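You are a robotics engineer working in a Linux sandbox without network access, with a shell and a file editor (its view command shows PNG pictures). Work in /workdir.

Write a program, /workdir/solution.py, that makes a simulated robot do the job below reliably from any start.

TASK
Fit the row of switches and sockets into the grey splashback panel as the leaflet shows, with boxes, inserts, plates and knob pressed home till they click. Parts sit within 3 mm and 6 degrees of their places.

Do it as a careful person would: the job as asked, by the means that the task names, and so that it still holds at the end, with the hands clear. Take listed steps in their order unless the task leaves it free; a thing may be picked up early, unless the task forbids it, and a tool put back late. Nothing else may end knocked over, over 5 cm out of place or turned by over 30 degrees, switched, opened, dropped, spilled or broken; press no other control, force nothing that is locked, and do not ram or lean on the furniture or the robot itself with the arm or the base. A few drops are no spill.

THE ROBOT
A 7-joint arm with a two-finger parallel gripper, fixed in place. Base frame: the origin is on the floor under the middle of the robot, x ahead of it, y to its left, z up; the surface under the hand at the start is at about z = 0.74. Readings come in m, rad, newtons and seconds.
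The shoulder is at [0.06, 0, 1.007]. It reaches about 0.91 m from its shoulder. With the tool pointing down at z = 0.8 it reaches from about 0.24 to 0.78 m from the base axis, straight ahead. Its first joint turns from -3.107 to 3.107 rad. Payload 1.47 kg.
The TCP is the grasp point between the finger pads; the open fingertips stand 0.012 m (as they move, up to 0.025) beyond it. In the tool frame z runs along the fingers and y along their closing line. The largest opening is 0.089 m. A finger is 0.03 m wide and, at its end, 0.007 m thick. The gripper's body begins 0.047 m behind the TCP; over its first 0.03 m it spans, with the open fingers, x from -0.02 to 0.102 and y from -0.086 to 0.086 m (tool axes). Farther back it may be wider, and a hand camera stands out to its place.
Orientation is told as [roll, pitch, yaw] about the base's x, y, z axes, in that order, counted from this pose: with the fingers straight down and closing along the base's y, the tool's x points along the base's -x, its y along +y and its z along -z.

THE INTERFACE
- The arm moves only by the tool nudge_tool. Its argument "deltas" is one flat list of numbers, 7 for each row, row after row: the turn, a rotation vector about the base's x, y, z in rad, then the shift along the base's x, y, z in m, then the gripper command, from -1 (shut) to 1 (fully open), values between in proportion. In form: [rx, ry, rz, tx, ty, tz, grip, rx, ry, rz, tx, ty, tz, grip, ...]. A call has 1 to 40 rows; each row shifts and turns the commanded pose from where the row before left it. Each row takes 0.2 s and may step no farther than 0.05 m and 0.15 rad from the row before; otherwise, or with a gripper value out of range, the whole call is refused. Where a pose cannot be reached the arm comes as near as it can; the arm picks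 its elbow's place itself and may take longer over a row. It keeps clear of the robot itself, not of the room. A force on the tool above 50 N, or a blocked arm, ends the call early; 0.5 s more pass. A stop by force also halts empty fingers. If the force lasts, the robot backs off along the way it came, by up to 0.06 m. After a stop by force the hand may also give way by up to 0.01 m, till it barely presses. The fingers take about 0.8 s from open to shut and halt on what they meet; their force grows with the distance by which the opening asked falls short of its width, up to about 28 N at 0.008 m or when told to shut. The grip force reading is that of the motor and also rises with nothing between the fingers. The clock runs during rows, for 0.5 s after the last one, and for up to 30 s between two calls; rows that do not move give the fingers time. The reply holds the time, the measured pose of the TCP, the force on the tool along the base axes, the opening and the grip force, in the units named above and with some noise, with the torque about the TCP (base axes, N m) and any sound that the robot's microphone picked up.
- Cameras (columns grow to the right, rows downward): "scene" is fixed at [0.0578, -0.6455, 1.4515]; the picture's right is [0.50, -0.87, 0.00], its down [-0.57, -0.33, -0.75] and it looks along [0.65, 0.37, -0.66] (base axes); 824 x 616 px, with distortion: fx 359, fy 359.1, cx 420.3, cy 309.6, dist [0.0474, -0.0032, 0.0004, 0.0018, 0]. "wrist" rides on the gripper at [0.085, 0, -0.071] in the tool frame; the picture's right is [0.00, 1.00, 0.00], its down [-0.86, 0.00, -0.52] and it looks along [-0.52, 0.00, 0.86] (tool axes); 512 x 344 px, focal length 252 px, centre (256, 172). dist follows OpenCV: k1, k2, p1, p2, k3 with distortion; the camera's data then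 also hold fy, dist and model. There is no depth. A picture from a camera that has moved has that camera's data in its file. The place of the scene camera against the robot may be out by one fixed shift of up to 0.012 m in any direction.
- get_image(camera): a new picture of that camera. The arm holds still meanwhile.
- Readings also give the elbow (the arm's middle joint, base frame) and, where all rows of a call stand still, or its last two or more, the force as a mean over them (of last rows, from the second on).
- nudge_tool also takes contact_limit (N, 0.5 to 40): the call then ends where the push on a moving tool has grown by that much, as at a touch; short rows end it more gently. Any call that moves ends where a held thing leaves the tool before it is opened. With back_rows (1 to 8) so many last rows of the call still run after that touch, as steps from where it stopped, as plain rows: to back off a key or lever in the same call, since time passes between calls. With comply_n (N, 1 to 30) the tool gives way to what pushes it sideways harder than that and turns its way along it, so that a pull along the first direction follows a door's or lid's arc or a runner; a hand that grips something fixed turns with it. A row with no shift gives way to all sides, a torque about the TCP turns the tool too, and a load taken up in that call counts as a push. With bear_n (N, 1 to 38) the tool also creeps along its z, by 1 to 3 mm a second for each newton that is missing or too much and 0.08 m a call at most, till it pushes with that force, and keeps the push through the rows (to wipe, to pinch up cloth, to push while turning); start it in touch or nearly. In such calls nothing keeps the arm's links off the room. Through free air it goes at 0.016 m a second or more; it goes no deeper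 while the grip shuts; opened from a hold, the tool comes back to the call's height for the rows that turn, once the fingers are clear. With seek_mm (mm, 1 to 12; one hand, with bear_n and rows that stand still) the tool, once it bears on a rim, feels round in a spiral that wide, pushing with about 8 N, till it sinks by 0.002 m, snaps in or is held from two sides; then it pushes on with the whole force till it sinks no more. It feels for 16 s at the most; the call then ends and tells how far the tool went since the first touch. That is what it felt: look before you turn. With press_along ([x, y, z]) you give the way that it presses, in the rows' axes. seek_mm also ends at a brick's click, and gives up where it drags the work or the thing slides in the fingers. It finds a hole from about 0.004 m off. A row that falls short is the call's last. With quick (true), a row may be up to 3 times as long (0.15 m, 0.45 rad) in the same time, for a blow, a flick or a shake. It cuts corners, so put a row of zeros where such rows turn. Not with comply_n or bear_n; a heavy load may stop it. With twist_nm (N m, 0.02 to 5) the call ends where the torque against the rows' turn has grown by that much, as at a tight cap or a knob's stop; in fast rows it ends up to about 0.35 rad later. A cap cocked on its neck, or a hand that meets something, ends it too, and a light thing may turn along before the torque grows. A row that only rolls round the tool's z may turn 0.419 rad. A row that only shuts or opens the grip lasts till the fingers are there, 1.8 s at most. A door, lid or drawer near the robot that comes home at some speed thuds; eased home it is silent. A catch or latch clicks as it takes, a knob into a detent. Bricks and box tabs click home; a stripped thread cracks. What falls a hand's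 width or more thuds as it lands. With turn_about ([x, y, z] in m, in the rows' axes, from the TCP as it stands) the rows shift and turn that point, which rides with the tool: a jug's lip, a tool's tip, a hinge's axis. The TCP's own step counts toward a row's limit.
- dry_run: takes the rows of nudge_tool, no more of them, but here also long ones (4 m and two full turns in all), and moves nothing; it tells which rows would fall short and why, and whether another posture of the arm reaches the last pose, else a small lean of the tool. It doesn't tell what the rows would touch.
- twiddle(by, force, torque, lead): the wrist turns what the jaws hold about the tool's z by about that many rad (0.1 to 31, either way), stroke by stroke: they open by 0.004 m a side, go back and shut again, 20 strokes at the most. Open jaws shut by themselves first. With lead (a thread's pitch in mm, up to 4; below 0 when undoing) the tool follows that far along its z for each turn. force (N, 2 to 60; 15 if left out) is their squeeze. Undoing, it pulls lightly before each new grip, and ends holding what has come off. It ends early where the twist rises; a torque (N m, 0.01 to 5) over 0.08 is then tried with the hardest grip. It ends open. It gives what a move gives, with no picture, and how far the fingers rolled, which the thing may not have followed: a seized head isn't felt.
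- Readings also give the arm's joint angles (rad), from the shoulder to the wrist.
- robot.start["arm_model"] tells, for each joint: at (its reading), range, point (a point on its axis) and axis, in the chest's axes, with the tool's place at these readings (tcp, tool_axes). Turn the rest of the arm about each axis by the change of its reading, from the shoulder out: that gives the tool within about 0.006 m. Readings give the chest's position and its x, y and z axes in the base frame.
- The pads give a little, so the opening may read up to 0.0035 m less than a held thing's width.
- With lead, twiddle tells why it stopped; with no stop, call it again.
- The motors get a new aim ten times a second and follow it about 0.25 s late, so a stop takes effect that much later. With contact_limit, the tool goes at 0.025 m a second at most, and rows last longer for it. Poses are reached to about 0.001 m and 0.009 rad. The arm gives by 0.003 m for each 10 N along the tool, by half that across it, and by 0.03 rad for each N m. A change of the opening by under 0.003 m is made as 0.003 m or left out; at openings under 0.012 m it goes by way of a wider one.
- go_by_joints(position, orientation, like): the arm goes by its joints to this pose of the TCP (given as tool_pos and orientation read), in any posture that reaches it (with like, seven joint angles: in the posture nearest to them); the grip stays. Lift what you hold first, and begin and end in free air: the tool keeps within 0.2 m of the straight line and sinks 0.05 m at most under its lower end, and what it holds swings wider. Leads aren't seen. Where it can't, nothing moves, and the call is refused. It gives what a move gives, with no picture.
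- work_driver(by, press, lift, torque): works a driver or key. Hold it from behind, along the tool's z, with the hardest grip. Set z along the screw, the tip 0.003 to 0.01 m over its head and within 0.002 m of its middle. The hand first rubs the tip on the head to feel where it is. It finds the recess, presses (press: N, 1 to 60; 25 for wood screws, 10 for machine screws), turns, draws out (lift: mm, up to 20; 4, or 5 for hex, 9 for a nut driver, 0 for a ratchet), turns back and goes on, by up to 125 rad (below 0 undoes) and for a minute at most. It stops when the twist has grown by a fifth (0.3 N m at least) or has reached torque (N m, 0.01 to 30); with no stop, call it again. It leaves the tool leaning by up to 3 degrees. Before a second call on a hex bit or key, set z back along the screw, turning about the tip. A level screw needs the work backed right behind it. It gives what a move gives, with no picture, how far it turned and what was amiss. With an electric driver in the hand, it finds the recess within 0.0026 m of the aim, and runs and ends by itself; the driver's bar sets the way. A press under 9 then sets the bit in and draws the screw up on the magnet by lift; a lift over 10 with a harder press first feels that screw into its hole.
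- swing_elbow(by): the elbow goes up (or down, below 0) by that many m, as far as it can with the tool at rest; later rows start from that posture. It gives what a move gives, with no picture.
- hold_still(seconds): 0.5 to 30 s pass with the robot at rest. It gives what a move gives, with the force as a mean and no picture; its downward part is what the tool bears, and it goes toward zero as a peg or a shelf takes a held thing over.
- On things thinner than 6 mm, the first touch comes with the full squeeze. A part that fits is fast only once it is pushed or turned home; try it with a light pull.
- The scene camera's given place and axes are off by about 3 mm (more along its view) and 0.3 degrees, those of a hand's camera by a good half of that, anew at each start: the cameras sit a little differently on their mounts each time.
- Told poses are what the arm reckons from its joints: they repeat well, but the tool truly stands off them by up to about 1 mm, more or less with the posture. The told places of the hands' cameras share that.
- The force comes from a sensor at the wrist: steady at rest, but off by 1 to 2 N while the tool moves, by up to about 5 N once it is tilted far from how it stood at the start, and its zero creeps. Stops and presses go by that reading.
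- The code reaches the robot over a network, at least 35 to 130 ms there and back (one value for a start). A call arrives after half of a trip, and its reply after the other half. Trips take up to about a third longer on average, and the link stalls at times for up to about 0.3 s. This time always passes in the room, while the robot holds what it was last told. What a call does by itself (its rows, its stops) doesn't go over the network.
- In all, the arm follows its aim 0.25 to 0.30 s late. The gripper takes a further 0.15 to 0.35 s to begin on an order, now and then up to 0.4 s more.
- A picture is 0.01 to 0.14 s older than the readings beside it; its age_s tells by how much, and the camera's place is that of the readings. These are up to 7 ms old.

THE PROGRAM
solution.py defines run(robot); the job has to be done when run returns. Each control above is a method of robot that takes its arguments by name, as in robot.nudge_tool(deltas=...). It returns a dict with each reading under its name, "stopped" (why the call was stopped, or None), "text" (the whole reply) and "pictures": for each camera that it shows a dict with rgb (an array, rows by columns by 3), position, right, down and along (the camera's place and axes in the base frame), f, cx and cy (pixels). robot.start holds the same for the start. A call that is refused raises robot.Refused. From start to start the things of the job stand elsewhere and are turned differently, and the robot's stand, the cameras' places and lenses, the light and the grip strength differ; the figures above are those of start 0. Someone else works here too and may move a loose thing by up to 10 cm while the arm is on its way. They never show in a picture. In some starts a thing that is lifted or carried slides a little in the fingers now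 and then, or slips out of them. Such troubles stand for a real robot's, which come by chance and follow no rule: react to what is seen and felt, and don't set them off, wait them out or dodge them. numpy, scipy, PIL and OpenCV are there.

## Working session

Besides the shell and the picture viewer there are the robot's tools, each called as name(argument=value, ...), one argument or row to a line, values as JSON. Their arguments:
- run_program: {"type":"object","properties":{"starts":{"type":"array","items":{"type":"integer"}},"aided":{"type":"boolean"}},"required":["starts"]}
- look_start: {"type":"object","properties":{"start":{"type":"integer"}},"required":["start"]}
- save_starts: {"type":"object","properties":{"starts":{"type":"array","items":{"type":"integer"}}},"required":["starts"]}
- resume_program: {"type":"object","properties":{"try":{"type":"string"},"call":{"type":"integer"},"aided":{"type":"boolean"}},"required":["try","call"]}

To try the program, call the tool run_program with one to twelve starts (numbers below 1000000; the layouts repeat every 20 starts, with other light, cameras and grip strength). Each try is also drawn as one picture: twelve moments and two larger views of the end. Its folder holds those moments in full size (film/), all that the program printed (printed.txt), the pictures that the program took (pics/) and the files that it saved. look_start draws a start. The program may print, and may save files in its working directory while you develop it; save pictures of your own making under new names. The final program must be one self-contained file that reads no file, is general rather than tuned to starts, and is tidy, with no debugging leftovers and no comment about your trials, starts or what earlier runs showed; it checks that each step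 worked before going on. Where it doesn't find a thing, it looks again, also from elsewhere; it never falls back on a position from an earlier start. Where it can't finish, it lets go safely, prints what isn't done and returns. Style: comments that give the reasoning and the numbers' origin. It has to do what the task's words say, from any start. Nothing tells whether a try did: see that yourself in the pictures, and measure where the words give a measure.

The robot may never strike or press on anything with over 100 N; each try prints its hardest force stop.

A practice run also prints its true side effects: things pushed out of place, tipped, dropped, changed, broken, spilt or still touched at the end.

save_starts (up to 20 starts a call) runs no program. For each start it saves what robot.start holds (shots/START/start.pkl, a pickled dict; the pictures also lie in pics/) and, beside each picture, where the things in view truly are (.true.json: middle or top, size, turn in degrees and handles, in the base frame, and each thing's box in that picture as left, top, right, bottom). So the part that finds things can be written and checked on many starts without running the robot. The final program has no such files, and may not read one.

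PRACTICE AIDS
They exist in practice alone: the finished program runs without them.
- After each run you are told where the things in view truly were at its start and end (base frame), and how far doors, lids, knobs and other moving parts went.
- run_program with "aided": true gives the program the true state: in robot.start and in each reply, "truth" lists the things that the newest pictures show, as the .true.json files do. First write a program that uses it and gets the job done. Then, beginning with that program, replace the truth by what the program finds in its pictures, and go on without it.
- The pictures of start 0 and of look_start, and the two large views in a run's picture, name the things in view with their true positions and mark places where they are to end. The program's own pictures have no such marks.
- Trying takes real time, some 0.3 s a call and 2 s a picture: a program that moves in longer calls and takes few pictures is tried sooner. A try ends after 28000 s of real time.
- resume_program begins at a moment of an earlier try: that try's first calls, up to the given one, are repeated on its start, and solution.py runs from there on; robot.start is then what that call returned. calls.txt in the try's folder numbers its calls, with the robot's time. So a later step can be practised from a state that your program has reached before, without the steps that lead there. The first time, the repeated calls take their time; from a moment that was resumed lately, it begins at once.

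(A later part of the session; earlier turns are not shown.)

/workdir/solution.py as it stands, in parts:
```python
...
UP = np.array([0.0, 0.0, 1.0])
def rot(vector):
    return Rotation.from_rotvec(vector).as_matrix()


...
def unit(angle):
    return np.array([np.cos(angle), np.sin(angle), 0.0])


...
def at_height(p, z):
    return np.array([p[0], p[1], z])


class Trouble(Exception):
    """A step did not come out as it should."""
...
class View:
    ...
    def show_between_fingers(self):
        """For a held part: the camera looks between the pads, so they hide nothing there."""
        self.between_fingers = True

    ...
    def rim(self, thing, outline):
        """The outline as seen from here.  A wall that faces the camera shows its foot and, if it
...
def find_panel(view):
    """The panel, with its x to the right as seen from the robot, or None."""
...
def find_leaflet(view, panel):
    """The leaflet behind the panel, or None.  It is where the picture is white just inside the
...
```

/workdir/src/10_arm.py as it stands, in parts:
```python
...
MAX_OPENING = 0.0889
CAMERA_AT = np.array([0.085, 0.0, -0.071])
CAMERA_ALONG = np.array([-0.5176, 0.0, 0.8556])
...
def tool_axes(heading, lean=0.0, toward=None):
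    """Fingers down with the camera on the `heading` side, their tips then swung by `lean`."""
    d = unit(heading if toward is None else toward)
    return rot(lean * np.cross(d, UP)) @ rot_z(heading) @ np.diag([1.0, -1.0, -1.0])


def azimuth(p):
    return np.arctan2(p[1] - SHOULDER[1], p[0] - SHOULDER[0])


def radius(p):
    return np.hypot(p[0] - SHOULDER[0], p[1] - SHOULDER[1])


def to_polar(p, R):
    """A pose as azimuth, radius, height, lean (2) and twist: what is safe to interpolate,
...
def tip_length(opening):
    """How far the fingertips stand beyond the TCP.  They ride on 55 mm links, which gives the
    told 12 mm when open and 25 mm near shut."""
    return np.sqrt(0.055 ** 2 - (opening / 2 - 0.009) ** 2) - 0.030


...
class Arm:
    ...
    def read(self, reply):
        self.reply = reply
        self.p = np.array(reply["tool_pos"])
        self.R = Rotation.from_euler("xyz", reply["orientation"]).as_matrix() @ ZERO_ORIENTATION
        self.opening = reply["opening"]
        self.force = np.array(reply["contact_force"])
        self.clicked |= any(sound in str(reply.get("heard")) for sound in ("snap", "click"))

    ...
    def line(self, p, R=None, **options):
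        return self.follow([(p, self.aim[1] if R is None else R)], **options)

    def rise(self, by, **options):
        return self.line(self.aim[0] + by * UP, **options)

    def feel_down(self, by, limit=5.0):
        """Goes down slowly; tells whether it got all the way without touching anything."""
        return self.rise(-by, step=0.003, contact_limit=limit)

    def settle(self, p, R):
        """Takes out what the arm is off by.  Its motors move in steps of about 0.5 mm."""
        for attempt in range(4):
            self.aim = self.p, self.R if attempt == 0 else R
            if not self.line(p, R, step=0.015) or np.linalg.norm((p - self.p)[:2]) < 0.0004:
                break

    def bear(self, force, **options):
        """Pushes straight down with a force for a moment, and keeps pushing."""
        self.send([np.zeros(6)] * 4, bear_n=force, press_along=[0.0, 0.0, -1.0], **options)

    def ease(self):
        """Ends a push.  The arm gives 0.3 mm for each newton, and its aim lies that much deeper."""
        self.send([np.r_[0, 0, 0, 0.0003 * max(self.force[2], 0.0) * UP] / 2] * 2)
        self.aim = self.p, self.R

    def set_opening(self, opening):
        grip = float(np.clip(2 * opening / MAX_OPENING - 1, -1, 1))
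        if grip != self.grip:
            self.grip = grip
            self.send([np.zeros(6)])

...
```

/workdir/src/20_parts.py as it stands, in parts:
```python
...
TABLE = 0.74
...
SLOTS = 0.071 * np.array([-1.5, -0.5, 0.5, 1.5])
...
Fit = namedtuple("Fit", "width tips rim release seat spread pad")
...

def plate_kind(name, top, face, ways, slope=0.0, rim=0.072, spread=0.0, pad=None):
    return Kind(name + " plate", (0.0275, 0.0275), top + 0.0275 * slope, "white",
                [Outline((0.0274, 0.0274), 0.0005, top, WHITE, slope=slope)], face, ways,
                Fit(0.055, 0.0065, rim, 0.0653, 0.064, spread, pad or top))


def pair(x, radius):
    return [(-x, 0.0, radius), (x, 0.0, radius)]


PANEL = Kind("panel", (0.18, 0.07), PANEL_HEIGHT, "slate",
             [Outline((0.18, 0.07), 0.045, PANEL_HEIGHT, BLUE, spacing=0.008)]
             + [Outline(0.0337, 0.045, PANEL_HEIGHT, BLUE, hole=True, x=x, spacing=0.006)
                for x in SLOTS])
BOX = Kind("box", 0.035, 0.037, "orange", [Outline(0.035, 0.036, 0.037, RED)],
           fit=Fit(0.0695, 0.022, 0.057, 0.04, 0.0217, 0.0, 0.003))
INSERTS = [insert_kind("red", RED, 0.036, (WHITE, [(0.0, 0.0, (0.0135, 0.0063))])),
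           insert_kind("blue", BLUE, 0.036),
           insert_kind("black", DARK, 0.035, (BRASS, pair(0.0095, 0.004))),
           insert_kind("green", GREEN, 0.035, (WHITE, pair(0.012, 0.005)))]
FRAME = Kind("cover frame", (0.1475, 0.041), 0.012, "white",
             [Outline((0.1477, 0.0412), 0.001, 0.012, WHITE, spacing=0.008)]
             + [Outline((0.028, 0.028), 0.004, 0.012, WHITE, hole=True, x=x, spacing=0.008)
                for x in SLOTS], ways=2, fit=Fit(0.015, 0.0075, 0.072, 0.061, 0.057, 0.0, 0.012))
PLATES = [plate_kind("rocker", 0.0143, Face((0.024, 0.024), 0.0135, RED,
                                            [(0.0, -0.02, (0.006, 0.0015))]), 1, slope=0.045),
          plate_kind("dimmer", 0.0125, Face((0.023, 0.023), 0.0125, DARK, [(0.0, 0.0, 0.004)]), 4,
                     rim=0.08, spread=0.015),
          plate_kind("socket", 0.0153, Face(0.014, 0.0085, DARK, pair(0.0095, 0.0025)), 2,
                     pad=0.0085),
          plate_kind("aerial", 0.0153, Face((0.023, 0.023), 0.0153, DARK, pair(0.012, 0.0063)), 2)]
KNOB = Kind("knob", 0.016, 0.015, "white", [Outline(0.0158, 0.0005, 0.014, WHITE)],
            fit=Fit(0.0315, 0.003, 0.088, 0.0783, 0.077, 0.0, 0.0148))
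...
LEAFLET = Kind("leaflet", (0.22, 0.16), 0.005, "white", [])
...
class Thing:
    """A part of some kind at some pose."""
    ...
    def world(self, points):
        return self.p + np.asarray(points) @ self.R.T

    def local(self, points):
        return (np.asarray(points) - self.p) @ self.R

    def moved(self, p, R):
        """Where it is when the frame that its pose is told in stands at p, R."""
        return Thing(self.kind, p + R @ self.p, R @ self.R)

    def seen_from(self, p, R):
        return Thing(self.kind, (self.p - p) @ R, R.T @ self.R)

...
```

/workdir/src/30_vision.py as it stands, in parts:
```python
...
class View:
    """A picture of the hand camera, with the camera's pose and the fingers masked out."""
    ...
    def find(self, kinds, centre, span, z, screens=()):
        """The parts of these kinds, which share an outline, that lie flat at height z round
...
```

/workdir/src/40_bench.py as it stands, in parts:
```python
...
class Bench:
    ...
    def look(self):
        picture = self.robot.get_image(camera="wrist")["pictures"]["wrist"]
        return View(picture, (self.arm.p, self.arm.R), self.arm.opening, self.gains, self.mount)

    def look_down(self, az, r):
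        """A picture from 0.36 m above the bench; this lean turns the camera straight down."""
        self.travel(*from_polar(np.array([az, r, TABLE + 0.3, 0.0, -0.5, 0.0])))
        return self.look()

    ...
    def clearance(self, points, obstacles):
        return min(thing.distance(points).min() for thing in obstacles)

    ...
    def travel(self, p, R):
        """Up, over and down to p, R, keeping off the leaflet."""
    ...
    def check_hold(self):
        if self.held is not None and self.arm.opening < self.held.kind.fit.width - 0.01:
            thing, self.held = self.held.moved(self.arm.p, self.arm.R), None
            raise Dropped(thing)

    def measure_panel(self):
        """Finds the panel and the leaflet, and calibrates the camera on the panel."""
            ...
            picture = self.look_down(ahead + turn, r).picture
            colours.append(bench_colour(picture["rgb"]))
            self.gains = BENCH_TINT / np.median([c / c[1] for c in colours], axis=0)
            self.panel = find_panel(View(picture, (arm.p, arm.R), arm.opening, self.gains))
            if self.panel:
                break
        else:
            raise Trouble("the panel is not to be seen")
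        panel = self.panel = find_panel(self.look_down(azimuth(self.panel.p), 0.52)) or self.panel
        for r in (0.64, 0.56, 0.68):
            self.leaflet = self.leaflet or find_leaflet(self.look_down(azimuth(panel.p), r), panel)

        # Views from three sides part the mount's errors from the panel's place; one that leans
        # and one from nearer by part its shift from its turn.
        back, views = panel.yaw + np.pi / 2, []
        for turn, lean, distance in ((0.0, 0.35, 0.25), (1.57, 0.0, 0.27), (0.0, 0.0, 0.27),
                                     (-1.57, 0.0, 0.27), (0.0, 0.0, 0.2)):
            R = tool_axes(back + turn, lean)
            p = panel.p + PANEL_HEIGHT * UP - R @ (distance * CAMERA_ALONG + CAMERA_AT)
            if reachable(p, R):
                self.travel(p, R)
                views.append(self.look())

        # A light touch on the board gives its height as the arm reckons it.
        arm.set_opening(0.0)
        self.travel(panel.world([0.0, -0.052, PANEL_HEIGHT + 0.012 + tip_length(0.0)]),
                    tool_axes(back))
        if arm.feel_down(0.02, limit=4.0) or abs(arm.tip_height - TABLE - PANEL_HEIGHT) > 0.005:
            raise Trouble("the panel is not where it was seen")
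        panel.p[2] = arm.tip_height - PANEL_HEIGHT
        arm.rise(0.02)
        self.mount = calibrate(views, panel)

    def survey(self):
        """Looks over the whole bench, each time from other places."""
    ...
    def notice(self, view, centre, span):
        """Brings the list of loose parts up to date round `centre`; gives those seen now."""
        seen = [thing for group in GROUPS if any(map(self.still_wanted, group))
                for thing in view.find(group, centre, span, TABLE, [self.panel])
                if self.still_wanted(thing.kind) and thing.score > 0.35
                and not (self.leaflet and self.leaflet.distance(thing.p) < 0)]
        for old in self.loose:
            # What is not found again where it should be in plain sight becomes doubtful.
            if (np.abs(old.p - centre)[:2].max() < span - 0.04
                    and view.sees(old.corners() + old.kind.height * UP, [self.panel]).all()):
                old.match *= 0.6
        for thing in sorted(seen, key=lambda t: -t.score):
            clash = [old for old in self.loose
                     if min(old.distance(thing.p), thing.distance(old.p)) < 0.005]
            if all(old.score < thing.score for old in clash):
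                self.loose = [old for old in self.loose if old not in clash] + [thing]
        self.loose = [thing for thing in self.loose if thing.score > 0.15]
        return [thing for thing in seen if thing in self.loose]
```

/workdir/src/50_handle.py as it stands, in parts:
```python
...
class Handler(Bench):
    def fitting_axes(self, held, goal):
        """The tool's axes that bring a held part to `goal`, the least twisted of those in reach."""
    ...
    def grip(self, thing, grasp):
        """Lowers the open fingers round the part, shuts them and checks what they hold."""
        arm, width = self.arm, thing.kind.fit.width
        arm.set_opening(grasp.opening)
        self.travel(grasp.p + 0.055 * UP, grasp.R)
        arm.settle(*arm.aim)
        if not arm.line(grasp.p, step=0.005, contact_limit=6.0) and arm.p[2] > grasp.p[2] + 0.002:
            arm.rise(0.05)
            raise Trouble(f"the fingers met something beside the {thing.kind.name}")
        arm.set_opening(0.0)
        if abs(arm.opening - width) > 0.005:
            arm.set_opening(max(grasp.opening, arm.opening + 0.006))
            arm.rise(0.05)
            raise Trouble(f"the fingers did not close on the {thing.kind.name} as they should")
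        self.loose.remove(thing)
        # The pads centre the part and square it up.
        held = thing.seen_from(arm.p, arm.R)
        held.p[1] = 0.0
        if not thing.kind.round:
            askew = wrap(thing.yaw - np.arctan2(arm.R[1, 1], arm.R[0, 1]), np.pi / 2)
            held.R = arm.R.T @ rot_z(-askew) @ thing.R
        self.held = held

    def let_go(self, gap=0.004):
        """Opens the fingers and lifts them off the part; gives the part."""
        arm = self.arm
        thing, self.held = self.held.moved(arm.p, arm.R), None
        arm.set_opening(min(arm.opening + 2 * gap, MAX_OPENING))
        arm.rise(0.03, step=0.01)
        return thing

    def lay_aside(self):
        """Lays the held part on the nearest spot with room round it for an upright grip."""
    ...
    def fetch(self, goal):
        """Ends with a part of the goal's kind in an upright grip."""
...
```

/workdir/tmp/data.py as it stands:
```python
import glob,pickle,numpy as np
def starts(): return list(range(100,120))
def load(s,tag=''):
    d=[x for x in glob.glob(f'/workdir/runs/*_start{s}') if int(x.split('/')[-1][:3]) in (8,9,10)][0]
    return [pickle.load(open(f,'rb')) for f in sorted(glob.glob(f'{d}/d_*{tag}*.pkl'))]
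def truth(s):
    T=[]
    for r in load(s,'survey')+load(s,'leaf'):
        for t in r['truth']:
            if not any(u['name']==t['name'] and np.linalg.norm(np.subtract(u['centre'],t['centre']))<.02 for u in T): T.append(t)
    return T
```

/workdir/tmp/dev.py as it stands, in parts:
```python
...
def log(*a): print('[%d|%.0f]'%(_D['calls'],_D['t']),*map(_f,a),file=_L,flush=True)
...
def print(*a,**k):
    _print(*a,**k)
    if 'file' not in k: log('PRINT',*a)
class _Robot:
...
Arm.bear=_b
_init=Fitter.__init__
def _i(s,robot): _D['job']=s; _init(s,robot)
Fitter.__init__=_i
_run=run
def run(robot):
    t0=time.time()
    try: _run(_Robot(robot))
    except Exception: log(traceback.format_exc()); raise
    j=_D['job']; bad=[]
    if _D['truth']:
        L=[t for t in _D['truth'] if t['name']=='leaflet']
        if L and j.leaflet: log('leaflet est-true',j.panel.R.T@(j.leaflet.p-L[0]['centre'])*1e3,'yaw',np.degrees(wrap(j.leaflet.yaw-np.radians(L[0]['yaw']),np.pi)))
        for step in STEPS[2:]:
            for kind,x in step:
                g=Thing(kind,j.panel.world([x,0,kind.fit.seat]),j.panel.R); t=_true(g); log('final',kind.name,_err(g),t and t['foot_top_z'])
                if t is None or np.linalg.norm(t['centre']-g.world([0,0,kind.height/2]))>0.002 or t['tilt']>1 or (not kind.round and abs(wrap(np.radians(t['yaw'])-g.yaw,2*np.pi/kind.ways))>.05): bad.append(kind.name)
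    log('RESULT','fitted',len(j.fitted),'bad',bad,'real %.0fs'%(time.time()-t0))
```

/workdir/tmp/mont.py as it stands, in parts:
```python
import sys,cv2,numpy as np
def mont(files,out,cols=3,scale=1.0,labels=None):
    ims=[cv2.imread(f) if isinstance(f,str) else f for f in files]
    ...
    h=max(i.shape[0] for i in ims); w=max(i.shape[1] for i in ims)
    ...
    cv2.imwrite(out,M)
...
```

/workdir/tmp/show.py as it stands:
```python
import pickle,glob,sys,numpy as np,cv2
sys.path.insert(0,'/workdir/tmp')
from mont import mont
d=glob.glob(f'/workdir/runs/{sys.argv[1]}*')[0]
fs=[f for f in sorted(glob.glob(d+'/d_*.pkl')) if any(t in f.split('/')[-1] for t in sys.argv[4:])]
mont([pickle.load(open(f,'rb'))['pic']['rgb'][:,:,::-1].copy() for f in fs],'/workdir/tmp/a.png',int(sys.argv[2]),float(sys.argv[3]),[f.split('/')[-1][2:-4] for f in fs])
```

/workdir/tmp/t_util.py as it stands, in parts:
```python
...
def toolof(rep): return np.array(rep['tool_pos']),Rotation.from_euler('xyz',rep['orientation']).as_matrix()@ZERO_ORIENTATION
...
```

```bash
cd /workdir && python3 - <<'E'
s=open('src/20_parts.py').read()
s=s.replace('''def plate_kind(name, top, face, ways, slope=0.0, rim=0.072, spread=0.0, pad=None):''','''def plate_kind(name, top, face, ways, slope=0.0, rim=0.072, spread=0.0):''')
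s=s.replace("Fit(0.055, 0.0065, rim, 0.0653, 0.064, spread, pad or top))","Fit(0.055, 0.0065, rim, 0.0653, 0.064, spread, top))")
s=s.replace('''pair(0.0095, 0.0025)), 2,
                     pad=0.0085),''','''pair(0.0095, 0.0025)), 2),''')
s=s.replace('plate_kind("rocker", 0.0143,','plate_kind("rocker", 0.0138,')
s=s.replace("Fit(0.015, 0.0075, 0.072, 0.061, 0.057, 0.0, 0.012)","Fit(0.015, 0.0075, 0.072, 0.0655, 0.057, 0.0, 0.012)")
open('src/20_parts.py','w').write(s)

s=open('src/10_arm.py').read()
s=s.replace('''    def feel_down(self, by, limit=5.0):
        """Goes down slowly; tells whether it got all the way without touching anything."""
        return self.rise(-by, step=0.003, contact_limit=limit)
''','''    def feel_down(self, by, limit=4.0, step=0.003):
        """Goes down slowly; tells whether it got all the way without touching anything.  A stop
        comes about one step late, which adds 3 N for each mm of the step."""
        return self.rise(-by, step=step, contact_limit=limit)
''')
open('src/10_arm.py','w').write(s)

s=open('src/40_bench.py').read()
s=s.replace('''        panel = self.panel = find_panel(self.look_down(azimuth(self.panel.p), 0.52)) or self.panel
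        for r in (0.64, 0.56, 0.68):
            self.leaflet = self.leaflet or find_leaflet(self.look_down(azimuth(panel.p), r), panel)
''','''        for r in (0.55, 0.62, 0.68):
            view = self.look_down(azimuth(self.panel.p), r)
            panel = self.panel = find_panel(view) or self.panel
            self.leaflet = find_leaflet(view, panel)
            if self.leaflet:
                break
''').replace("arm.feel_down(0.02, limit=4.0)","arm.feel_down(0.02)")
open('src/40_bench.py','w').write(s)

s=open('src/50_handle.py').read()
s=s.replace("        arm.settle(*arm.aim)\n        if not arm.line(grasp.p","        if not arm.line(grasp.p")
open('src/50_handle.py','w').write(s)
E
cat > src/60_fit.py <<'E'
# ---------------------------------------------------------------------------------------------
# Fitting.
# ---------------------------------------------------------------------------------------------
# The leaflet's steps, with each part's place in the row from left to right.
STEPS = [[(BOX, x) for x in SLOTS], list(zip(INSERTS, SLOTS)), [(FRAME, 0.0)],
         list(zip(PLATES, SLOTS)), [(KNOB, SLOTS[1])]]


class Fitter(Handler):
    def measure_held(self, goal):
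        """Looks at the part in the fingers, in front of the row so that it stands out."""
        arm, held = self.arm, self.held
        R = self.fitting_axes(held, goal)
        self.travel(goal.world([0.0, -0.09, 0.1 - held.kind.fit.seat]) - R @ held.p, R)
        view = self.look()
        view.show_between_fingers()

        def fitted(guess, shifts, turns, reaches):
            freedom = np.r_[np.abs(held.R.T) @ shifts, np.abs(held.R.T) @ turns]
            return view.fit(guess.moved(arm.p, arm.R), freedom, reaches=reaches)

        # Mostly it sits as it was gripped; else it has slid along the pads or turned between them.
        best = fitted(held, [0.0015, 0.0003, 0.0003], [0.005] * 3, (5, 4, 2.5, 1.5, 1.5))
        enough, pivot = best.match + 0.15, tip_length(arm.opening) * UP
        for slid, pitch in product((0.0, 0.004), (0.0, 0.12, -0.12)):
            if best.match > 0.72:
                break
            guess = Thing(held.kind, held.p + slid * UP - pivot, held.R).moved(pivot, rot([0, pitch, 0]))
            thing = fitted(guess, [0.002, 0.0004, 0.0015], [0.01, 0.04, 0.01], (9, 6, 4, 2.5, 1.5, 1.5))
            if thing.match > max(best.match, enough):
                best = thing
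        log('  match', best.match, enough - 0.15)
        if best.match > 0.45:
            self.held = best.seen_from(arm.p, arm.R)
        return best.match > 0.45

    def lower_in(self, goal):
        """Lowers the held part into its place, feeling for it if it lands on the rim.  Tells
        whether it went in."""
        arm, kind, fit = self.arm, goal.kind, goal.kind.fit
        R = self.fitting_axes(self.held, goal)
        seated = goal.p - R @ self.held.p
        above = seated + (fit.rim + 0.002 - fit.seat) * UP
        self.travel(above, R)
        arm.settle(*arm.aim)

        def short():
            return arm.p[2] - seated[2] - (fit.release - fit.seat)

        if kind is BOX:
            # Any firm push tips a box between the pads, so it tries spot after spot, lightly,
            # on a sunflower spiral as fine as the hole's clearance.
            for n in range(12):
                if arm.feel_down(0.008, step=0.001):
                    break
                log('   rim', n, goal.local(self.held.moved(arm.p, arm.R).p) * 1e3)
                arm.line(at_height(arm.p, above[2]))
                arm.line(above + 0.0006 * np.sqrt(n + 1) * unit(2.4 * n), R)
            else:
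                return False
            arm.feel_down(short(), limit=8.0)
        else:
            arm.feel_down(short() + (0.0 if kind is FRAME else 0.001), step=0.002)
            if short() > 0.002 and kind is not FRAME:
                log('   rim', goal.local(self.held.moved(arm.p, arm.R).p) * 1e3)
                arm.bear(9.0, seek_mm=4.0)
                arm.ease()
                arm.feel_down(max(short(), 0.0) + 0.001, step=0.002)
        self.check_hold()
        return short() < (0.005 if kind is BOX else 0.002)

    def touch(self, point, R, spread=0.0):
        """Sets the fingertips lightly on a level face; gives how far above `point` they stand."""
        arm = self.arm
        arm.set_opening(spread)
        self.travel(point + (0.014 + tip_length(spread)) * UP, R)
        arm.feel_down(0.02)
        return arm.tip_height - point[2]

    def press_home(self, goal):
        """Presses on the part's middle, harder step by step, until it clicks."""
        arm, fit = self.arm, goal.kind.fit
        arm.rise(max(goal.p[2] + goal.kind.height + 0.012 - arm.tip_height, 0.0))
        arm.set_opening(fit.spread)
        pad = goal.world([0.0, 0.0, fit.pad])
        arm.line(at_height(pad, arm.p[2]))
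        arm.line(at_height(pad, min(arm.p[2], pad[2] + 0.02 + tip_length(fit.spread))))
        arm.feel_down(arm.tip_height - pad[2] + 0.005)
        proud = arm.tip_height - pad[2]
        # A box that sits askew would be pushed right through its hole.
        if -0.003 < proud < (0.003 if goal.kind is BOX else 0.008):
            for force in (22.0, 30.0, 38.0):
                if not arm.clicked:
                    arm.bear(force)
            proud = arm.tip_height - pad[2]
            arm.ease()
        log('  proud', proud * 1e3)
        arm.rise(goal.kind.height - fit.pad + 0.02)
        return arm.clicked and abs(proud) < 0.002

    def bed_frame(self, goal):
        """The frame has no catch: it drops over the inserts' metal plates.  Feels both ends."""
        R = tool_axes(goal.yaw + np.pi / 2)
        highs = [self.touch(goal.world([x, 0.0, FRAME.height]), R) for x in (-0.141, 0.141)]
        self.arm.rise(0.015)
        log('frame ends', np.array(highs) * 1e3)
        return max(highs) < 0.0014

    def fit_part(self, goal):
        self.fetch(goal)
        self.arm.clicked = False
        for _ in range(3):
            self.measure_held(goal)
            if self.lower_in(goal):
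                break
            self.arm.rise(0.03, step=0.01)
        else:
            self.lay_aside()
            raise Trouble(f"the {goal.kind.name} does not go in")
        self.let_go()
        self.fitted.append(goal)
        if not (self.bed_frame(goal) if goal.kind is FRAME else self.press_home(goal)):
            raise Trouble(f"the {goal.kind.name} is not home")

    def do_job(self):
        """Gives the names of the parts that could not be fitted."""
        if self.panel is None:
            self.measure_panel()
            self.survey()
        for kind, x in sum(STEPS, [])[len(self.fitted):]:
            goal = Thing(kind, self.panel.world([x, 0.0, kind.fit.seat]), self.panel.R)
            for _ in range(5):
                try:
                    self.fit_part(goal)
                    break
                except Missing as trouble:
                    print(trouble)
                    return
                except Trouble as trouble:
                    print(trouble)
                    if goal in self.fitted:
                        break
                    if self.held:
                        self.lay_aside()


def run(robot):
    fitter = Fitter(robot)
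    try:
        fitter.do_job()
    except Trouble as trouble:
        print(trouble)
    fitter.arm.set_opening(MAX_OPENING)
    fitter.look_down(azimuth(fitter.panel.p), radius(fitter.panel.p))
E
python3 - <<'E'
s=open('/workdir/tmp/dev.py').read()
s=s.replace('''_init=Fitter.__init__
def _i(s,robot): _D['job']=s; _init(s,robot)
''','''import io,os
_KINDS={k.name:k for k in [BOX,FRAME,KNOB,PANEL,LEAFLET,*INSERTS,*PLATES]}
def _pack(x):
    if isinstance(x,Thing): return ('THING',x.kind.name,{k:_pack(v) for k,v in x.__dict__.items() if k!='kind'})
    if isinstance(x,list): return [_pack(y) for y in x]
    return x
def _unpack(x):
    if isinstance(x,tuple) and len(x)==3 and isinstance(x[0],str) and x[0]=='THING':
        t=Thing(_KINDS[x[1]],np.zeros(3),np.eye(3)); t.__dict__.update({k:_unpack(v) for k,v in x[2].items()}); return t
    if isinstance(x,list): return [_unpack(y) for y in x]
    return x
def _snap(s,why):
    n=_D['calls']; pickle.dump(({k:_pack(v) for k,v in s.__dict__.items() if k not in('robot','arm')},s.arm.aim,s.arm.grip),open('s_%04d.pkl'%n,'wb')); log('SNAP',n,why)
def _before(cls,name,fn):
    f=getattr(cls,name)
    def w(self,*a,**k): fn(self,a); return f(self,*a,**k)
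    setattr(cls,name,w)
_before(Fitter,'fit_part',lambda s,a:_snap(s,'fit_part '+a[0].kind.name))
_RESUME=None
_init=Fitter.__init__
def _i(s,robot):
    _D['job']=s; _init(s,robot)
    if _RESUME:
        import glob
        st,s.arm.aim,s.arm.grip=pickle.load(open(glob.glob('/workdir/runs/%s*/s_%04d.pkl'%_RESUME)[0],'rb'))
        s.__dict__.update({k:_unpack(v) for k,v in st.items()}); _D['calls']=_RESUME[1]
''').replace(">0.002 or t['tilt']>1",">0.0026 or t['tilt']>1")
open('/workdir/tmp/dev.py','w').write(s)
E
cat > tmp/mk.sh <<'E'
#!/bin/bash
# usage: mk.sh [-r RUN CALL] [experiment.py ...] -> solution.py = library + harness (+ experiment)
cd /workdir
cat src/[0-8]*.py tmp/dev.py > solution.py
if [ "$1" = "-r" ]; then echo "_RESUME=('$2',$3)" >> solution.py; shift 3; fi
if [ $# -gt 0 ]; then cat "$@" >> solution.py; fi
python3 -c "import ast;ast.parse(open('/workdir/solution.py').read())"
E
cat > tmp/L <<'E'
#!/bin/bash
# usage: L [run] [grep] -> log of a run (default: last)
d=$(ls -d /workdir/runs/${1:-}* | tail -1); grep -E "${2:-.}" $d/log.txt | cut -c1-${3:-220}
E
chmod +x tmp/L; tmp/mk.sh
```

```text
(no output)
```

run_program(
  starts=[116,104],
  aided=true,
)

```text
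start 116: the program ran to its end; ended at 901 s after 505 calls; force stops 0; side effects: none; picture: runs/021_start116/film.png
truly, at the start (base frame, m): cover frame middle [0.454, 0.04, 0.746], turned -90.0 degrees; flush box middle [0.425, 0.292, 0.758], turned 142.0 degrees; flush box middle [0.426, 0.444, 0.758], turned 173.0 degrees; flush box middle [0.7, -0.085, 0.758], turned -21.0 degrees; flush box middle [0.523, 0.43, 0.758], turned 12.0 degrees; red light switch insert middle [0.556, -0.262, 0.758], turned 91.0 degrees; blue dimmer insert middle [0.414, -0.235, 0.766], turned 75.0 degrees; black socket insert middle [0.531, -0.385, 0.758], turned -94.0 degrees; green aerial insert middle [0.429, -0.351, 0.758], turned 14.0 degrees; rocker plate middle [0.642, -0.447, 0.748], turned 28.0 degrees; dimmer plate middle [0.593, 0.287, 0.746], turned 170.0 degrees; socket plate middle [0.661, -0.327, 0.748], turned -14.0 degrees; aerial plate middle [0.705, 0.28, 0.748], turned 169.0 degrees; dimmer knob middle [0.548, -0.482, 0.747], turned 139.0 degrees
truly, at the end (base frame, m): cover frame middle [0.567, -0.021, 0.803], turned -90.0 degrees; red light switch insert middle [0.566, 0.086, 0.793], turned 90.0 degrees; blue dimmer insert middle [0.567, 0.015, 0.801], turned 90.0 degrees; rocker plate middle [0.566, 0.086, 0.812], turned -90.0 degrees; dimmer plate middle [0.567, 0.015, 0.81], turned 180.0 degrees; socket plate middle [0.567, -0.056, 0.811], turned 90.0 degrees; aerial plate middle [0.567, -0.127, 0.811], turned 89.0 degrees; dimmer knob middle [0.567, 0.015, 0.824], turned -176.0 degrees; leaflet middle [0.899, -0.029, 0.873], turned -95.0 degrees
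the socket plate does not go in
the aerial plate does not go in

start 104: the program ran to its end; ended at 336 s after 175 calls; force stops 0; side effects: none; picture: runs/021_start104/film.png
truly, at the start (base frame, m): cover frame middle [0.309, 0.232, 0.746], turned -44.0 degrees; flush box middle [0.431, 0.452, 0.758], turned 41.0 degrees; flush box middle [0.006, 0.522, 0.758], turned 167.0 degrees; flush box middle [0.229, 0.567, 0.758], turned -75.0 degrees; flush box middle [0.103, 0.44, 0.758], turned 126.0 degrees; red light switch insert middle [0.478, 0.082, 0.758], turned -19.0 degrees; blue dimmer insert middle [0.524, 0.37, 0.766], turned -62.0 degrees; black socket insert middle [0.749, 0.044, 0.758], turned 39.0 degrees; green aerial insert middle [0.536, -0.021, 0.758], turned -94.0 degrees; rocker plate middle [0.644, 0.102, 0.748], turned -32.0 degrees; dimmer plate middle [0.379, 0.545, 0.746], turned -37.0 degrees; socket plate middle [0.7, 0.187, 0.748], turned -150.0 degrees; aerial plate middle [0.179, 0.691, 0.748], turned -104.0 degrees; dimmer knob middle [0.545, 0.235, 0.747], turned -118.0 degrees
truly, at the end (base frame, m): cover frame middle [0.309, 0.232, 0.746], turned -44.0 degrees; flush box middle [0.431, 0.452, 0.758], turned 41.0 degrees; flush box middle [0.305, 0.427, 0.78], turned 121.0 degrees; flush box middle [0.406, 0.327, 0.78], turned -103.0 degrees; flush box middle [0.355, 0.377, 0.78], turned 89.0 degrees; red light switch insert middle [0.478, 0.082, 0.758], turned -19.0 degrees; blue dimmer insert middle [0.524, 0.37, 0.766], turned -62.0 degrees; black socket insert middle [0.749, 0.044, 0.758], turned 39.0 degrees; green aerial insert middle [0.536, -0.021, 0.758], turned -94.0 degrees;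 rocker plate middle [0.644, 0.102, 0.748], turned -32.0 degrees; dimmer plate middle [0.379, 0.545, 0.746], turned -37.0 degrees; socket plate middle [0.7, 0.187, 0.748], turned -150.0 degrees; aerial plate middle [0.179, 0.691, 0.748], turned -104.0 degrees; dimmer knob middle [0.545, 0.235, 0.747], turned -118.0 degrees; leaflet middle [0.545, 0.644, 0.873], turned -47.0 degrees
the box is not to be found
```

```bash
cd /workdir; for d in runs/021*; do echo $d; grep -E "SNAP|rim|proud|TROUBLE|PRINT|final|RESULT|frame ends|pop|STOPPED|leaflet|match|lower|Error" $d/log.txt | cut -c1-170; done
```

```text
runs/021_start104
[45|89] SNAP 45 fit_part box
[53|110]   match 0.6852 0.6852
[59|119]    rim 0 [ 0.3  0.3 32. ]
[62|123]    rim 1 [ 0.1  0.2 32. ]
[65|127]    rim 2 [-0.9  0.1 32.2]
[69|133]   lower True [ 1.1  0.  18.2] F [-1.   1.7  0.4]
[78|145]   proud 0.0023
[79|146] SNAP 79 fit_part box
[88|163]   match 0.6296 0.6296
[92|170]   lower True [-0.2  0.  20. ] F [-0.9 -1.7  4. ]
[101|184]   proud -0.2994
[102|186] SNAP 102 fit_part box
[113|206]   match 0.7593 0.7593
[118|214]   lower True [-0.   0.1 19.6] F [-0.7 -0.9  3.6]
[127|227]   proud -0.0998
[128|228] SNAP 128 fit_part box
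[173|333] PRINT the box is not to be found
[175|336] leaflet est-true [  0.5 -23.2  -3.1] yaw 0.4509
[175|336] final cover frame true-est [  35.7 -135.   -56.8] yaw 1.1 tilt 0 [0.74, 0.752]
[175|336] final rocker plate true-est [470.9  10.3 -63.4] yaw 13.1 tilt 0 [0.74, 0.755]
[175|336] final dimmer plate true-est [-100.9  135.7  -64.1] yaw 8.1 tilt 0 [0.74, 0.752]
[175|336] final socket plate true-est [308.3 109.9 -63.5] yaw 75.1 tilt 0 [0.74, 0.755]
[175|336] final aerial plate true-est [-487.5   97.3  -63.5] yaw -58.9 tilt 0 [0.74, 0.755]
[175|336] final knob true-est [235.8  34.2 -77.3] yaw 0.0 tilt 0 [0.74, 0.755]
[175|336] RESULT fitted 3 bad ['cover frame', 'rocker plate', 'dimmer plate', 'socket plate', 'aerial plate', 'knob'] real 260s
runs/021_start116
[45|87] SNAP 45 fit_part box
[53|108]   match 0.7407 0.7407
[60|118]   lower True [-0.4  0.4 18.6] F [ 0.2 -0.2 -0.5]
[69|130]   proud -0.0998
[70|132] SNAP 70 fit_part box
[79|152]   match 0.6667 0.6667
[86|162]   lower True [-0.1  0.  20.9] F [-2.1 -0.5  4.7]
[96|176]   proud -0.3990
[97|177] SNAP 97 fit_part box
[106|199]   match 0.7778 0.7778
[113|208]   lower True [-0.1  0.1 20.8] F [-2.  -0.2  4.4]
[122|221]   proud -0.2000
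[123|222] SNAP 123 fit_part box
[132|238]   match 0.7037 0.7037
[138|246]    rim 0 [-0.   0.6 32.4]
[142|252]   lower True [-0.1  0.7 20.8] F [-1.9 -0.2  4.1]
[151|265]   proud -0.0994
[152|266] SNAP 152 fit_part red insert
[161|285]   match 0.8108 0.8108
[167|294]   lower True [ 0.1 -0.3  1.3] F [-1.1 -1.  -0.8]
[176|306]   proud 0.1003
[177|307] SNAP 177 fit_part blue insert
[186|326]   match 0.7703 0.7703
[192|335]   lower True [0.2 0.2 1. ] F [-0.1  0.   0.5]
[202|348]   proud 0.0727
[203|349] SNAP 203 fit_part black insert
[212|369]   match 0.8919 0.8919
[218|378]   lower True [ 0.1 -0.1  1.3] F [-1.4  0.4  1.9]
[227|390]   proud -0.1985
[228|391] SNAP 228 fit_part green insert
[237|408]   match 0.9324 0.9324
[243|418]   lower True [ 0.1 -0.4  1.2] F [ 0.  -0.2  0.3]
[252|430]   proud -0.1999
[253|431] SNAP 253 fit_part cover frame
[262|448]   match 0.8657 0.8657
[268|456]   lower True [-0.2  0.5  9.2] F [ 0.1 -0.8  1. ]
[276|470] frame ends [0.2 0.4]
[276|470] SNAP 276 fit_part rocker plate
[296|511]   match 0.7500 0.7500
[302|518]    rim [-0.1  0.4  5.2]
[303|527] STOPPED nudge_tool stopped in row 4: it sank and bears again, or is held from two sides; the commanded pose is now the measured one
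[303|527] heard pop
[303|527] TEXT heard: pop / stopped in row 4: it sank and bears again, or is held from two sides; the commanded pose is now the measured one
[305|529]   lower True [ 1.  -1.5  1.2] F [-0.1 -0.1  2.2]
[313|540]   proud 1.1020
[314|540] SNAP 314 fit_part dimmer plate
[323|559]   match 0.9038 0.9038
[326|564]    rim [0.5 0.5 4.4]
[327|575] STOPPED nudge_tool stopped in row 4: it sank and bears again, or is held from two sides; the commanded pose is now the measured one
[329|577]   lower True [0.3 0.1 0.1] F [-1.  -0.3  2.3]
[338|589]   proud -0.1227
[339|590] SNAP 339 fit_part socket plate
[348|609]   match 1.0000 1.0000
[354|616]    rim [ 0.  -0.6  4.5]
[355|623] STOPPED nudge_tool stopped in row 4: it sank and bears again, or is held from two sides; the commanded pose is now the measured one
[357|626]   lower False [-0.2 -1.1  3.9] F [ 0.  -0.9  0.6]
[360|629]   match 1.0000 1.0000
[363|634]    rim [ 0.1 -0.3  4.4]
[364|642] STOPPED nudge_tool stopped in row 4: it sank and bears again, or is held from two sides; the commanded pose is now the measured one
[366|644]   lower False [ 0.4 -0.7  4.5] F [ 0.3 -0.7  0.2]
[369|648]   match 1.0000 1.0000
[375|655]    rim [0.4 1.2 6.4]
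[376|667] STOPPED nudge_tool stopped in row 4: it sank and bears again, or is held from two sides; the commanded pose is now the measured one
[378|669]   lower False [ 0.8 -1.5  4.4] F [ 0.5 -0.5  0.7]
[383|681] PRINT the socket plate does not go in
[383|681] SNAP 383 fit_part socket plate
[392|696]   match 0.9808 0.9808
[396|702]   lower True [ 0.  -0.6  1. ] F [-0.1 -0.4  0.6]
[406|715]   proud -0.0998
[407|716] SNAP 407 fit_part aerial plate
[416|736]   match 1.0000 1.0000
[419|741]    rim [ 0.4 -0.2  5.1]
[420|749] STOPPED nudge_tool stopped in row 4: it sank and bears again, or is held from two sides; the commanded pose is now the measured one
[422|751]   lower False [ 1.5 -1.7  4.9] F [ 0.6 -0.1  0.6]
[425|755]   match 1.0000 1.0000
[430|761]    rim [ 0.5 -1.   6.2]
[431|772] STOPPED nudge_tool stopped in row 4: it sank and bears again, or is held from two sides; the commanded pose is now the measured one
[431|772] heard pop
[431|772] TEXT heard: pop / stopped in row 4: it sank and bears again, or is held from two sides; the commanded pose is now the measured one
[433|774]   lower False [ 1.5 -2.4  4.9] F [-0.2 -0.2  0.8]
[436|778]   match 0.9808 0.9808
[440|783]    rim [-0.4  0.3  6.4]
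[441|792] STOPPED nudge_tool stopped in row 4: it sank and bears again, or is held from two sides; the commanded pose is now the measured one
[443|795]   lower False [ 1.  -0.9  5. ] F [-0.5 -0.3  0.9]
[448|804] PRINT the aerial plate does not go in
[448|804] SNAP 448 fit_part aerial plate
[457|818]   match 1.0000 1.0000
[461|824]    rim [-0.3  0.5  6.5]
[462|829] STOPPED nudge_tool stopped in row 4: it sank and bears again, or is held from two sides; the commanded pose is now the measured one
[464|831]   lower True [ 1.  -1.4  0.1] F [-0.5 -0.5  2.6]
[474|844]   proud -0.4000
[475|845] SNAP 475 fit_part knob
[484|866]   match 0.8438 0.6875
[488|872]    rim [-0.4  0.2  6.1]
[489|881] STOPPED nudge_tool stopped in row 4: it sank and bears again, or is held from two sides; the commanded pose is now the measured one
[491|883]   lower True [ 0.3 -3.9 -3.6] F [-0.1 -0.3  2.6]
[501|896]   proud 0.3981
[505|901] leaflet est-true [ -1.2 -23.1  -3.1] yaw -0.6934
[505|901] final cover frame true-est [ 0.5 -0.8 -0.2] yaw -0.0 tilt 0 [0.797, 0.809]
[505|901] final rocker plate true-est [ 0.  -1.7  0.2] yaw -0.0 tilt 0 [0.805, 0.82]
[505|901] final dimmer plate true-est [ 0.  -0.8 -0.5] yaw -0.0 tilt 0 [0.804, 0.816]
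[505|901] final socket plate true-est [ 0.  -0.8 -0.9] yaw -0.0 tilt 0 [0.804, 0.819]
[505|901] final aerial plate true-est [ 0.  -0.8 -0.9] yaw -1.0 tilt 0 [0.804, 0.819]
[505|901] final knob true-est [ 0.  -0.8 -0.7] yaw 0.0 tilt 0 [0.817, 0.832]
[505|901] RESULT fitted 14 bad [] real 886s
```

```bash
cd /workdir && tmp/L 021_start104 "survey|approach|TROUBLE" 900 | tail -8; tail -3 runs/014*/calls.txt; python3 tmp/show.py 021_start104 3 0.8 d_011 d_012 d_013 d_016 d_017 d_018
```

```text
[47|98] approach #20 box score 0.98 true-est [ 0.5  0.6 -0.5] yaw 0.0 tilt 0 r 0.52 lean 0.00 twist -0.00 open 86 upright 5.0s
[82|150] approach #22 box score 0.98 true-est [ 0.4  0.8 -0.5] yaw 0.0 tilt 0 r 0.44 lean 0.00 twist -0.00 open 86 upright 3.3s
[105|189] approach box NOT THERE
[107|193] approach #25 box score 0.98 true-est [ 1.1  1.5 -0.5] yaw 0.0 tilt 0 r 0.59 lean 0.00 twist 0.00 open 86 upright 2.4s
[149|271] survey 38s [('knob', 1.0), ('knob', 0.17), ('knob', 0.28), ('knob', 0.23), ('red i', 1.0), ('green', 0.97), ('cover', 0.66), ('knob', 0.39), ('box', 1.0), ('aeria', 1.0), ('dimme', 0.96), ('knob', 0.17), ('blue ', 0.94), ('black', 1.0), ('socke', 0.98), ('rocke', 0.9), ('knob', 0.56), ('knob', 0.44)]
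[151|277] approach box NOT THERE
[171|325] survey 41s [('knob', 0.17), ('knob', 0.44), ('green', 0.97), ('knob', 0.26), ('red i', 0.97), ('knob', 0.97), ('cover', 0.88), ('box', 0.98), ('cover', 0.38), ('dimme', 1.0), ('aeria', 1.0), ('knob', 0.19), ('blue ', 0.93), ('black', 1.0), ('socke', 1.0), ('rocke', 0.75), ('knob', 0.53)]
[173|333] approach box NOT THERE
383 487.0 s nudge_tool
384 488.4 s nudge_tool
385 488.5 s get_image
```

View /workdir/tmp/a.png

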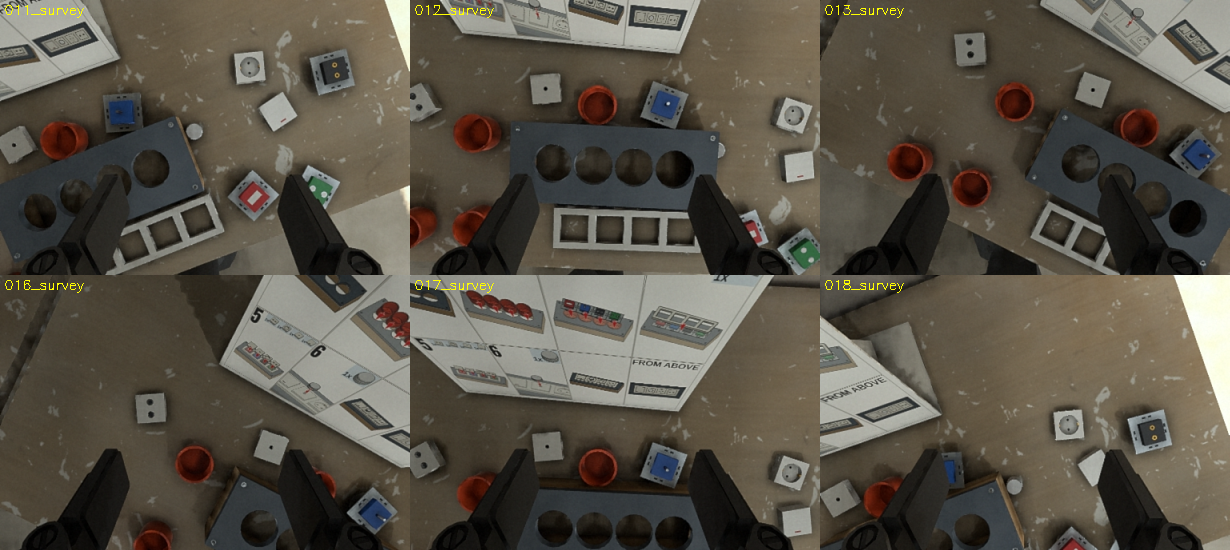

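```bash
cd /workdir && python3 tmp/show.py 021_start104 3 0.8 d_024 d_037 d_048; ls runs/021_start104 | grep approach; cd tmp; cat > q5.py <<'E'
from t_util import *
import pickle
for n in (24,37,48):
    r=pickle.load(open(glob.glob(f'/workdir/runs/021_start104/d_{n:03d}*')[0],'rb')); tool=toolof(r['reply'])
    v=View(r['pic'],tool,r['reply']['opening'],r['gains'],r['mount']); P=Thing(PANEL,*r['panel'])
    print(r['tag'],to_polar(*tool),[(t.p,t.match,t.likeness,t.visible) for t in v.find([BOX],np.array([.431,.452,.74]),0.16,TABLE,[P])])
E
python3 q5.py
```

```text
d_020_approach.pkl
d_022_approach.pkl
d_024_approach.pkl
d_025_approach.pkl
d_037_approach.pkl
d_048_approach.pkl
approach [ 0.89  0.58  0.87  0.01  0.   -0.01] [(array([0.43, 0.45, 0.74]), 0.9814814814814815, np.float32(1.0), 1.0)]
approach [ 0.89  0.59  0.87 -0.    0.   -0.  ] [(array([0.43, 0.45, 0.74]), 0.9814814814814815, np.float32(1.0), 1.0)]
approach [ 0.89  0.58  0.87 -0.   -0.    0.  ] [(array([0.43, 0.45, 0.74]), 0.9814814814814815, np.float32(1.0), 1.0)]
```

View /workdir/tmp/a.png

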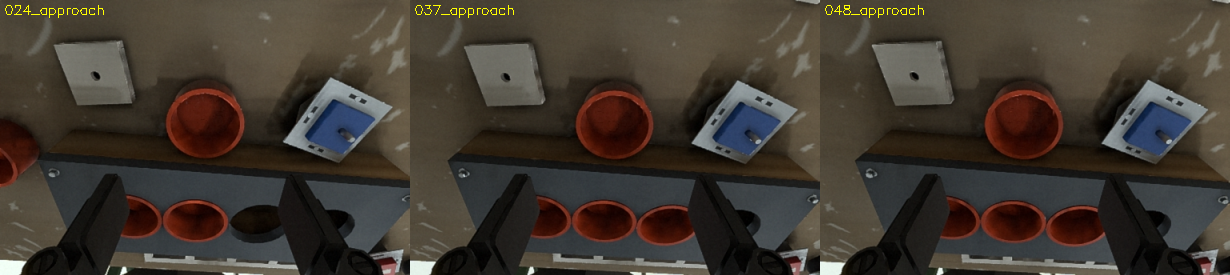

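```bash
cd /workdir && python3 - <<'E'
s=open('src/40_bench.py').read()
s=s.replace("if all(old.score < thing.score for old in clash):","if all(old.score < thing.score + 0.3 * (old.kind is thing.kind) for old in clash):")
open('src/40_bench.py','w').write(s)
E
cat > tmp/e3.py <<'E'
def run(robot):
    j=Fitter(_Robot(robot)); a=j.arm; a.grip=-1; a.rise(0.05); a.set_opening(MAX_OPENING)
    j.travel(at_height(a.p,1.0),a.R)
    j.look_down(azimuth(a.p)+0.6,0.5)
    t=[t for t in _D['truth'] if 'aerial plate' in t['name']][0]; log(t); c=np.array(t['centre'])
    for lean,turn,d in ((-0.5,0,0.15),(0.0,0,0.14),(0.0,0.8,0.14)):
        R=tool_axes(azimuth(c)+turn,-lean,azimuth(c)); p=c-R@(d*CAMERA_ALONG+CAMERA_AT); p[2]=max(p[2],0.81)
        j.travel(p,R); j.look()
E
tmp/mk.sh tmp/e3.py
```

```text
(no output)
```

resume_program(
  try="014_start112",
  call=384,
  aided=true,
)

```text
start 112: the program ran to its end; ended at 503 s after 11 calls; force stops 0; side effects: none; picture: runs/022_start112/film.png
truly, at the start (base frame, m): cover frame middle [0.285, 0.247, 0.746], turned -38.0 degrees; flush box middle [0.111, 0.377, 0.758], turned -135.0 degrees; flush box middle [0.216, 0.526, 0.758], turned 107.0 degrees; flush box middle [0.332, 0.578, 0.758], turned 110.0 degrees; flush box middle [0.141, 0.657, 0.758], turned 44.0 degrees; red light switch insert middle [0.455, 0.085, 0.758], turned -170.0 degrees; blue dimmer insert middle [0.649, 0.052, 0.766], turned 18.0 degrees; black socket insert middle [0.633, 0.223, 0.758], turned -79.0 degrees; green aerial insert middle [0.734, 0.172, 0.758], turned 128.0 degrees; rocker plate middle [0.525, 0.181, 0.748], turned 45.0 degrees; dimmer plate middle [-0.074, 0.615, 0.746], turned -43.0 degrees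; socket plate middle [0.524, 0.436, 0.748], turned 173.0 degrees; aerial plate middle [0.037, 0.526, 0.748], turned -156.0 degrees; dimmer knob middle [0.613, -0.049, 0.747], turned 97.0 degrees
truly, at the end (base frame, m): cover frame middle [0.38, 0.352, 0.804], turned -45.0 degrees; green aerial insert middle [0.456, 0.277, 0.794], turned 134.0 degrees; rocker plate middle [0.305, 0.427, 0.813], turned 135.0 degrees; dimmer plate middle [0.355, 0.377, 0.81], turned -45.0 degrees; socket plate middle [0.406, 0.327, 0.812], turned 136.0 degrees; aerial plate middle [0.168, 0.548, 0.748], turned -92.0 degrees; dimmer knob middle [0.355, 0.377, 0.824], turned 148.0 degrees; leaflet middle [0.552, 0.646, 0.873], turned -47.0 degrees
```

```bash
cd /workdir && tmp/L; python3 tmp/show.py 022 2 1.5 d_00
```

```text
[5|496] {'name': 'aerial plate', 'centre': [0.168, 0.548, 0.748], 'size': [0.055, 0.055, 0.016], 'yaw': -92.0, 'tilt': 180, 'foot_top_z': [0.74, 0.755]}
```

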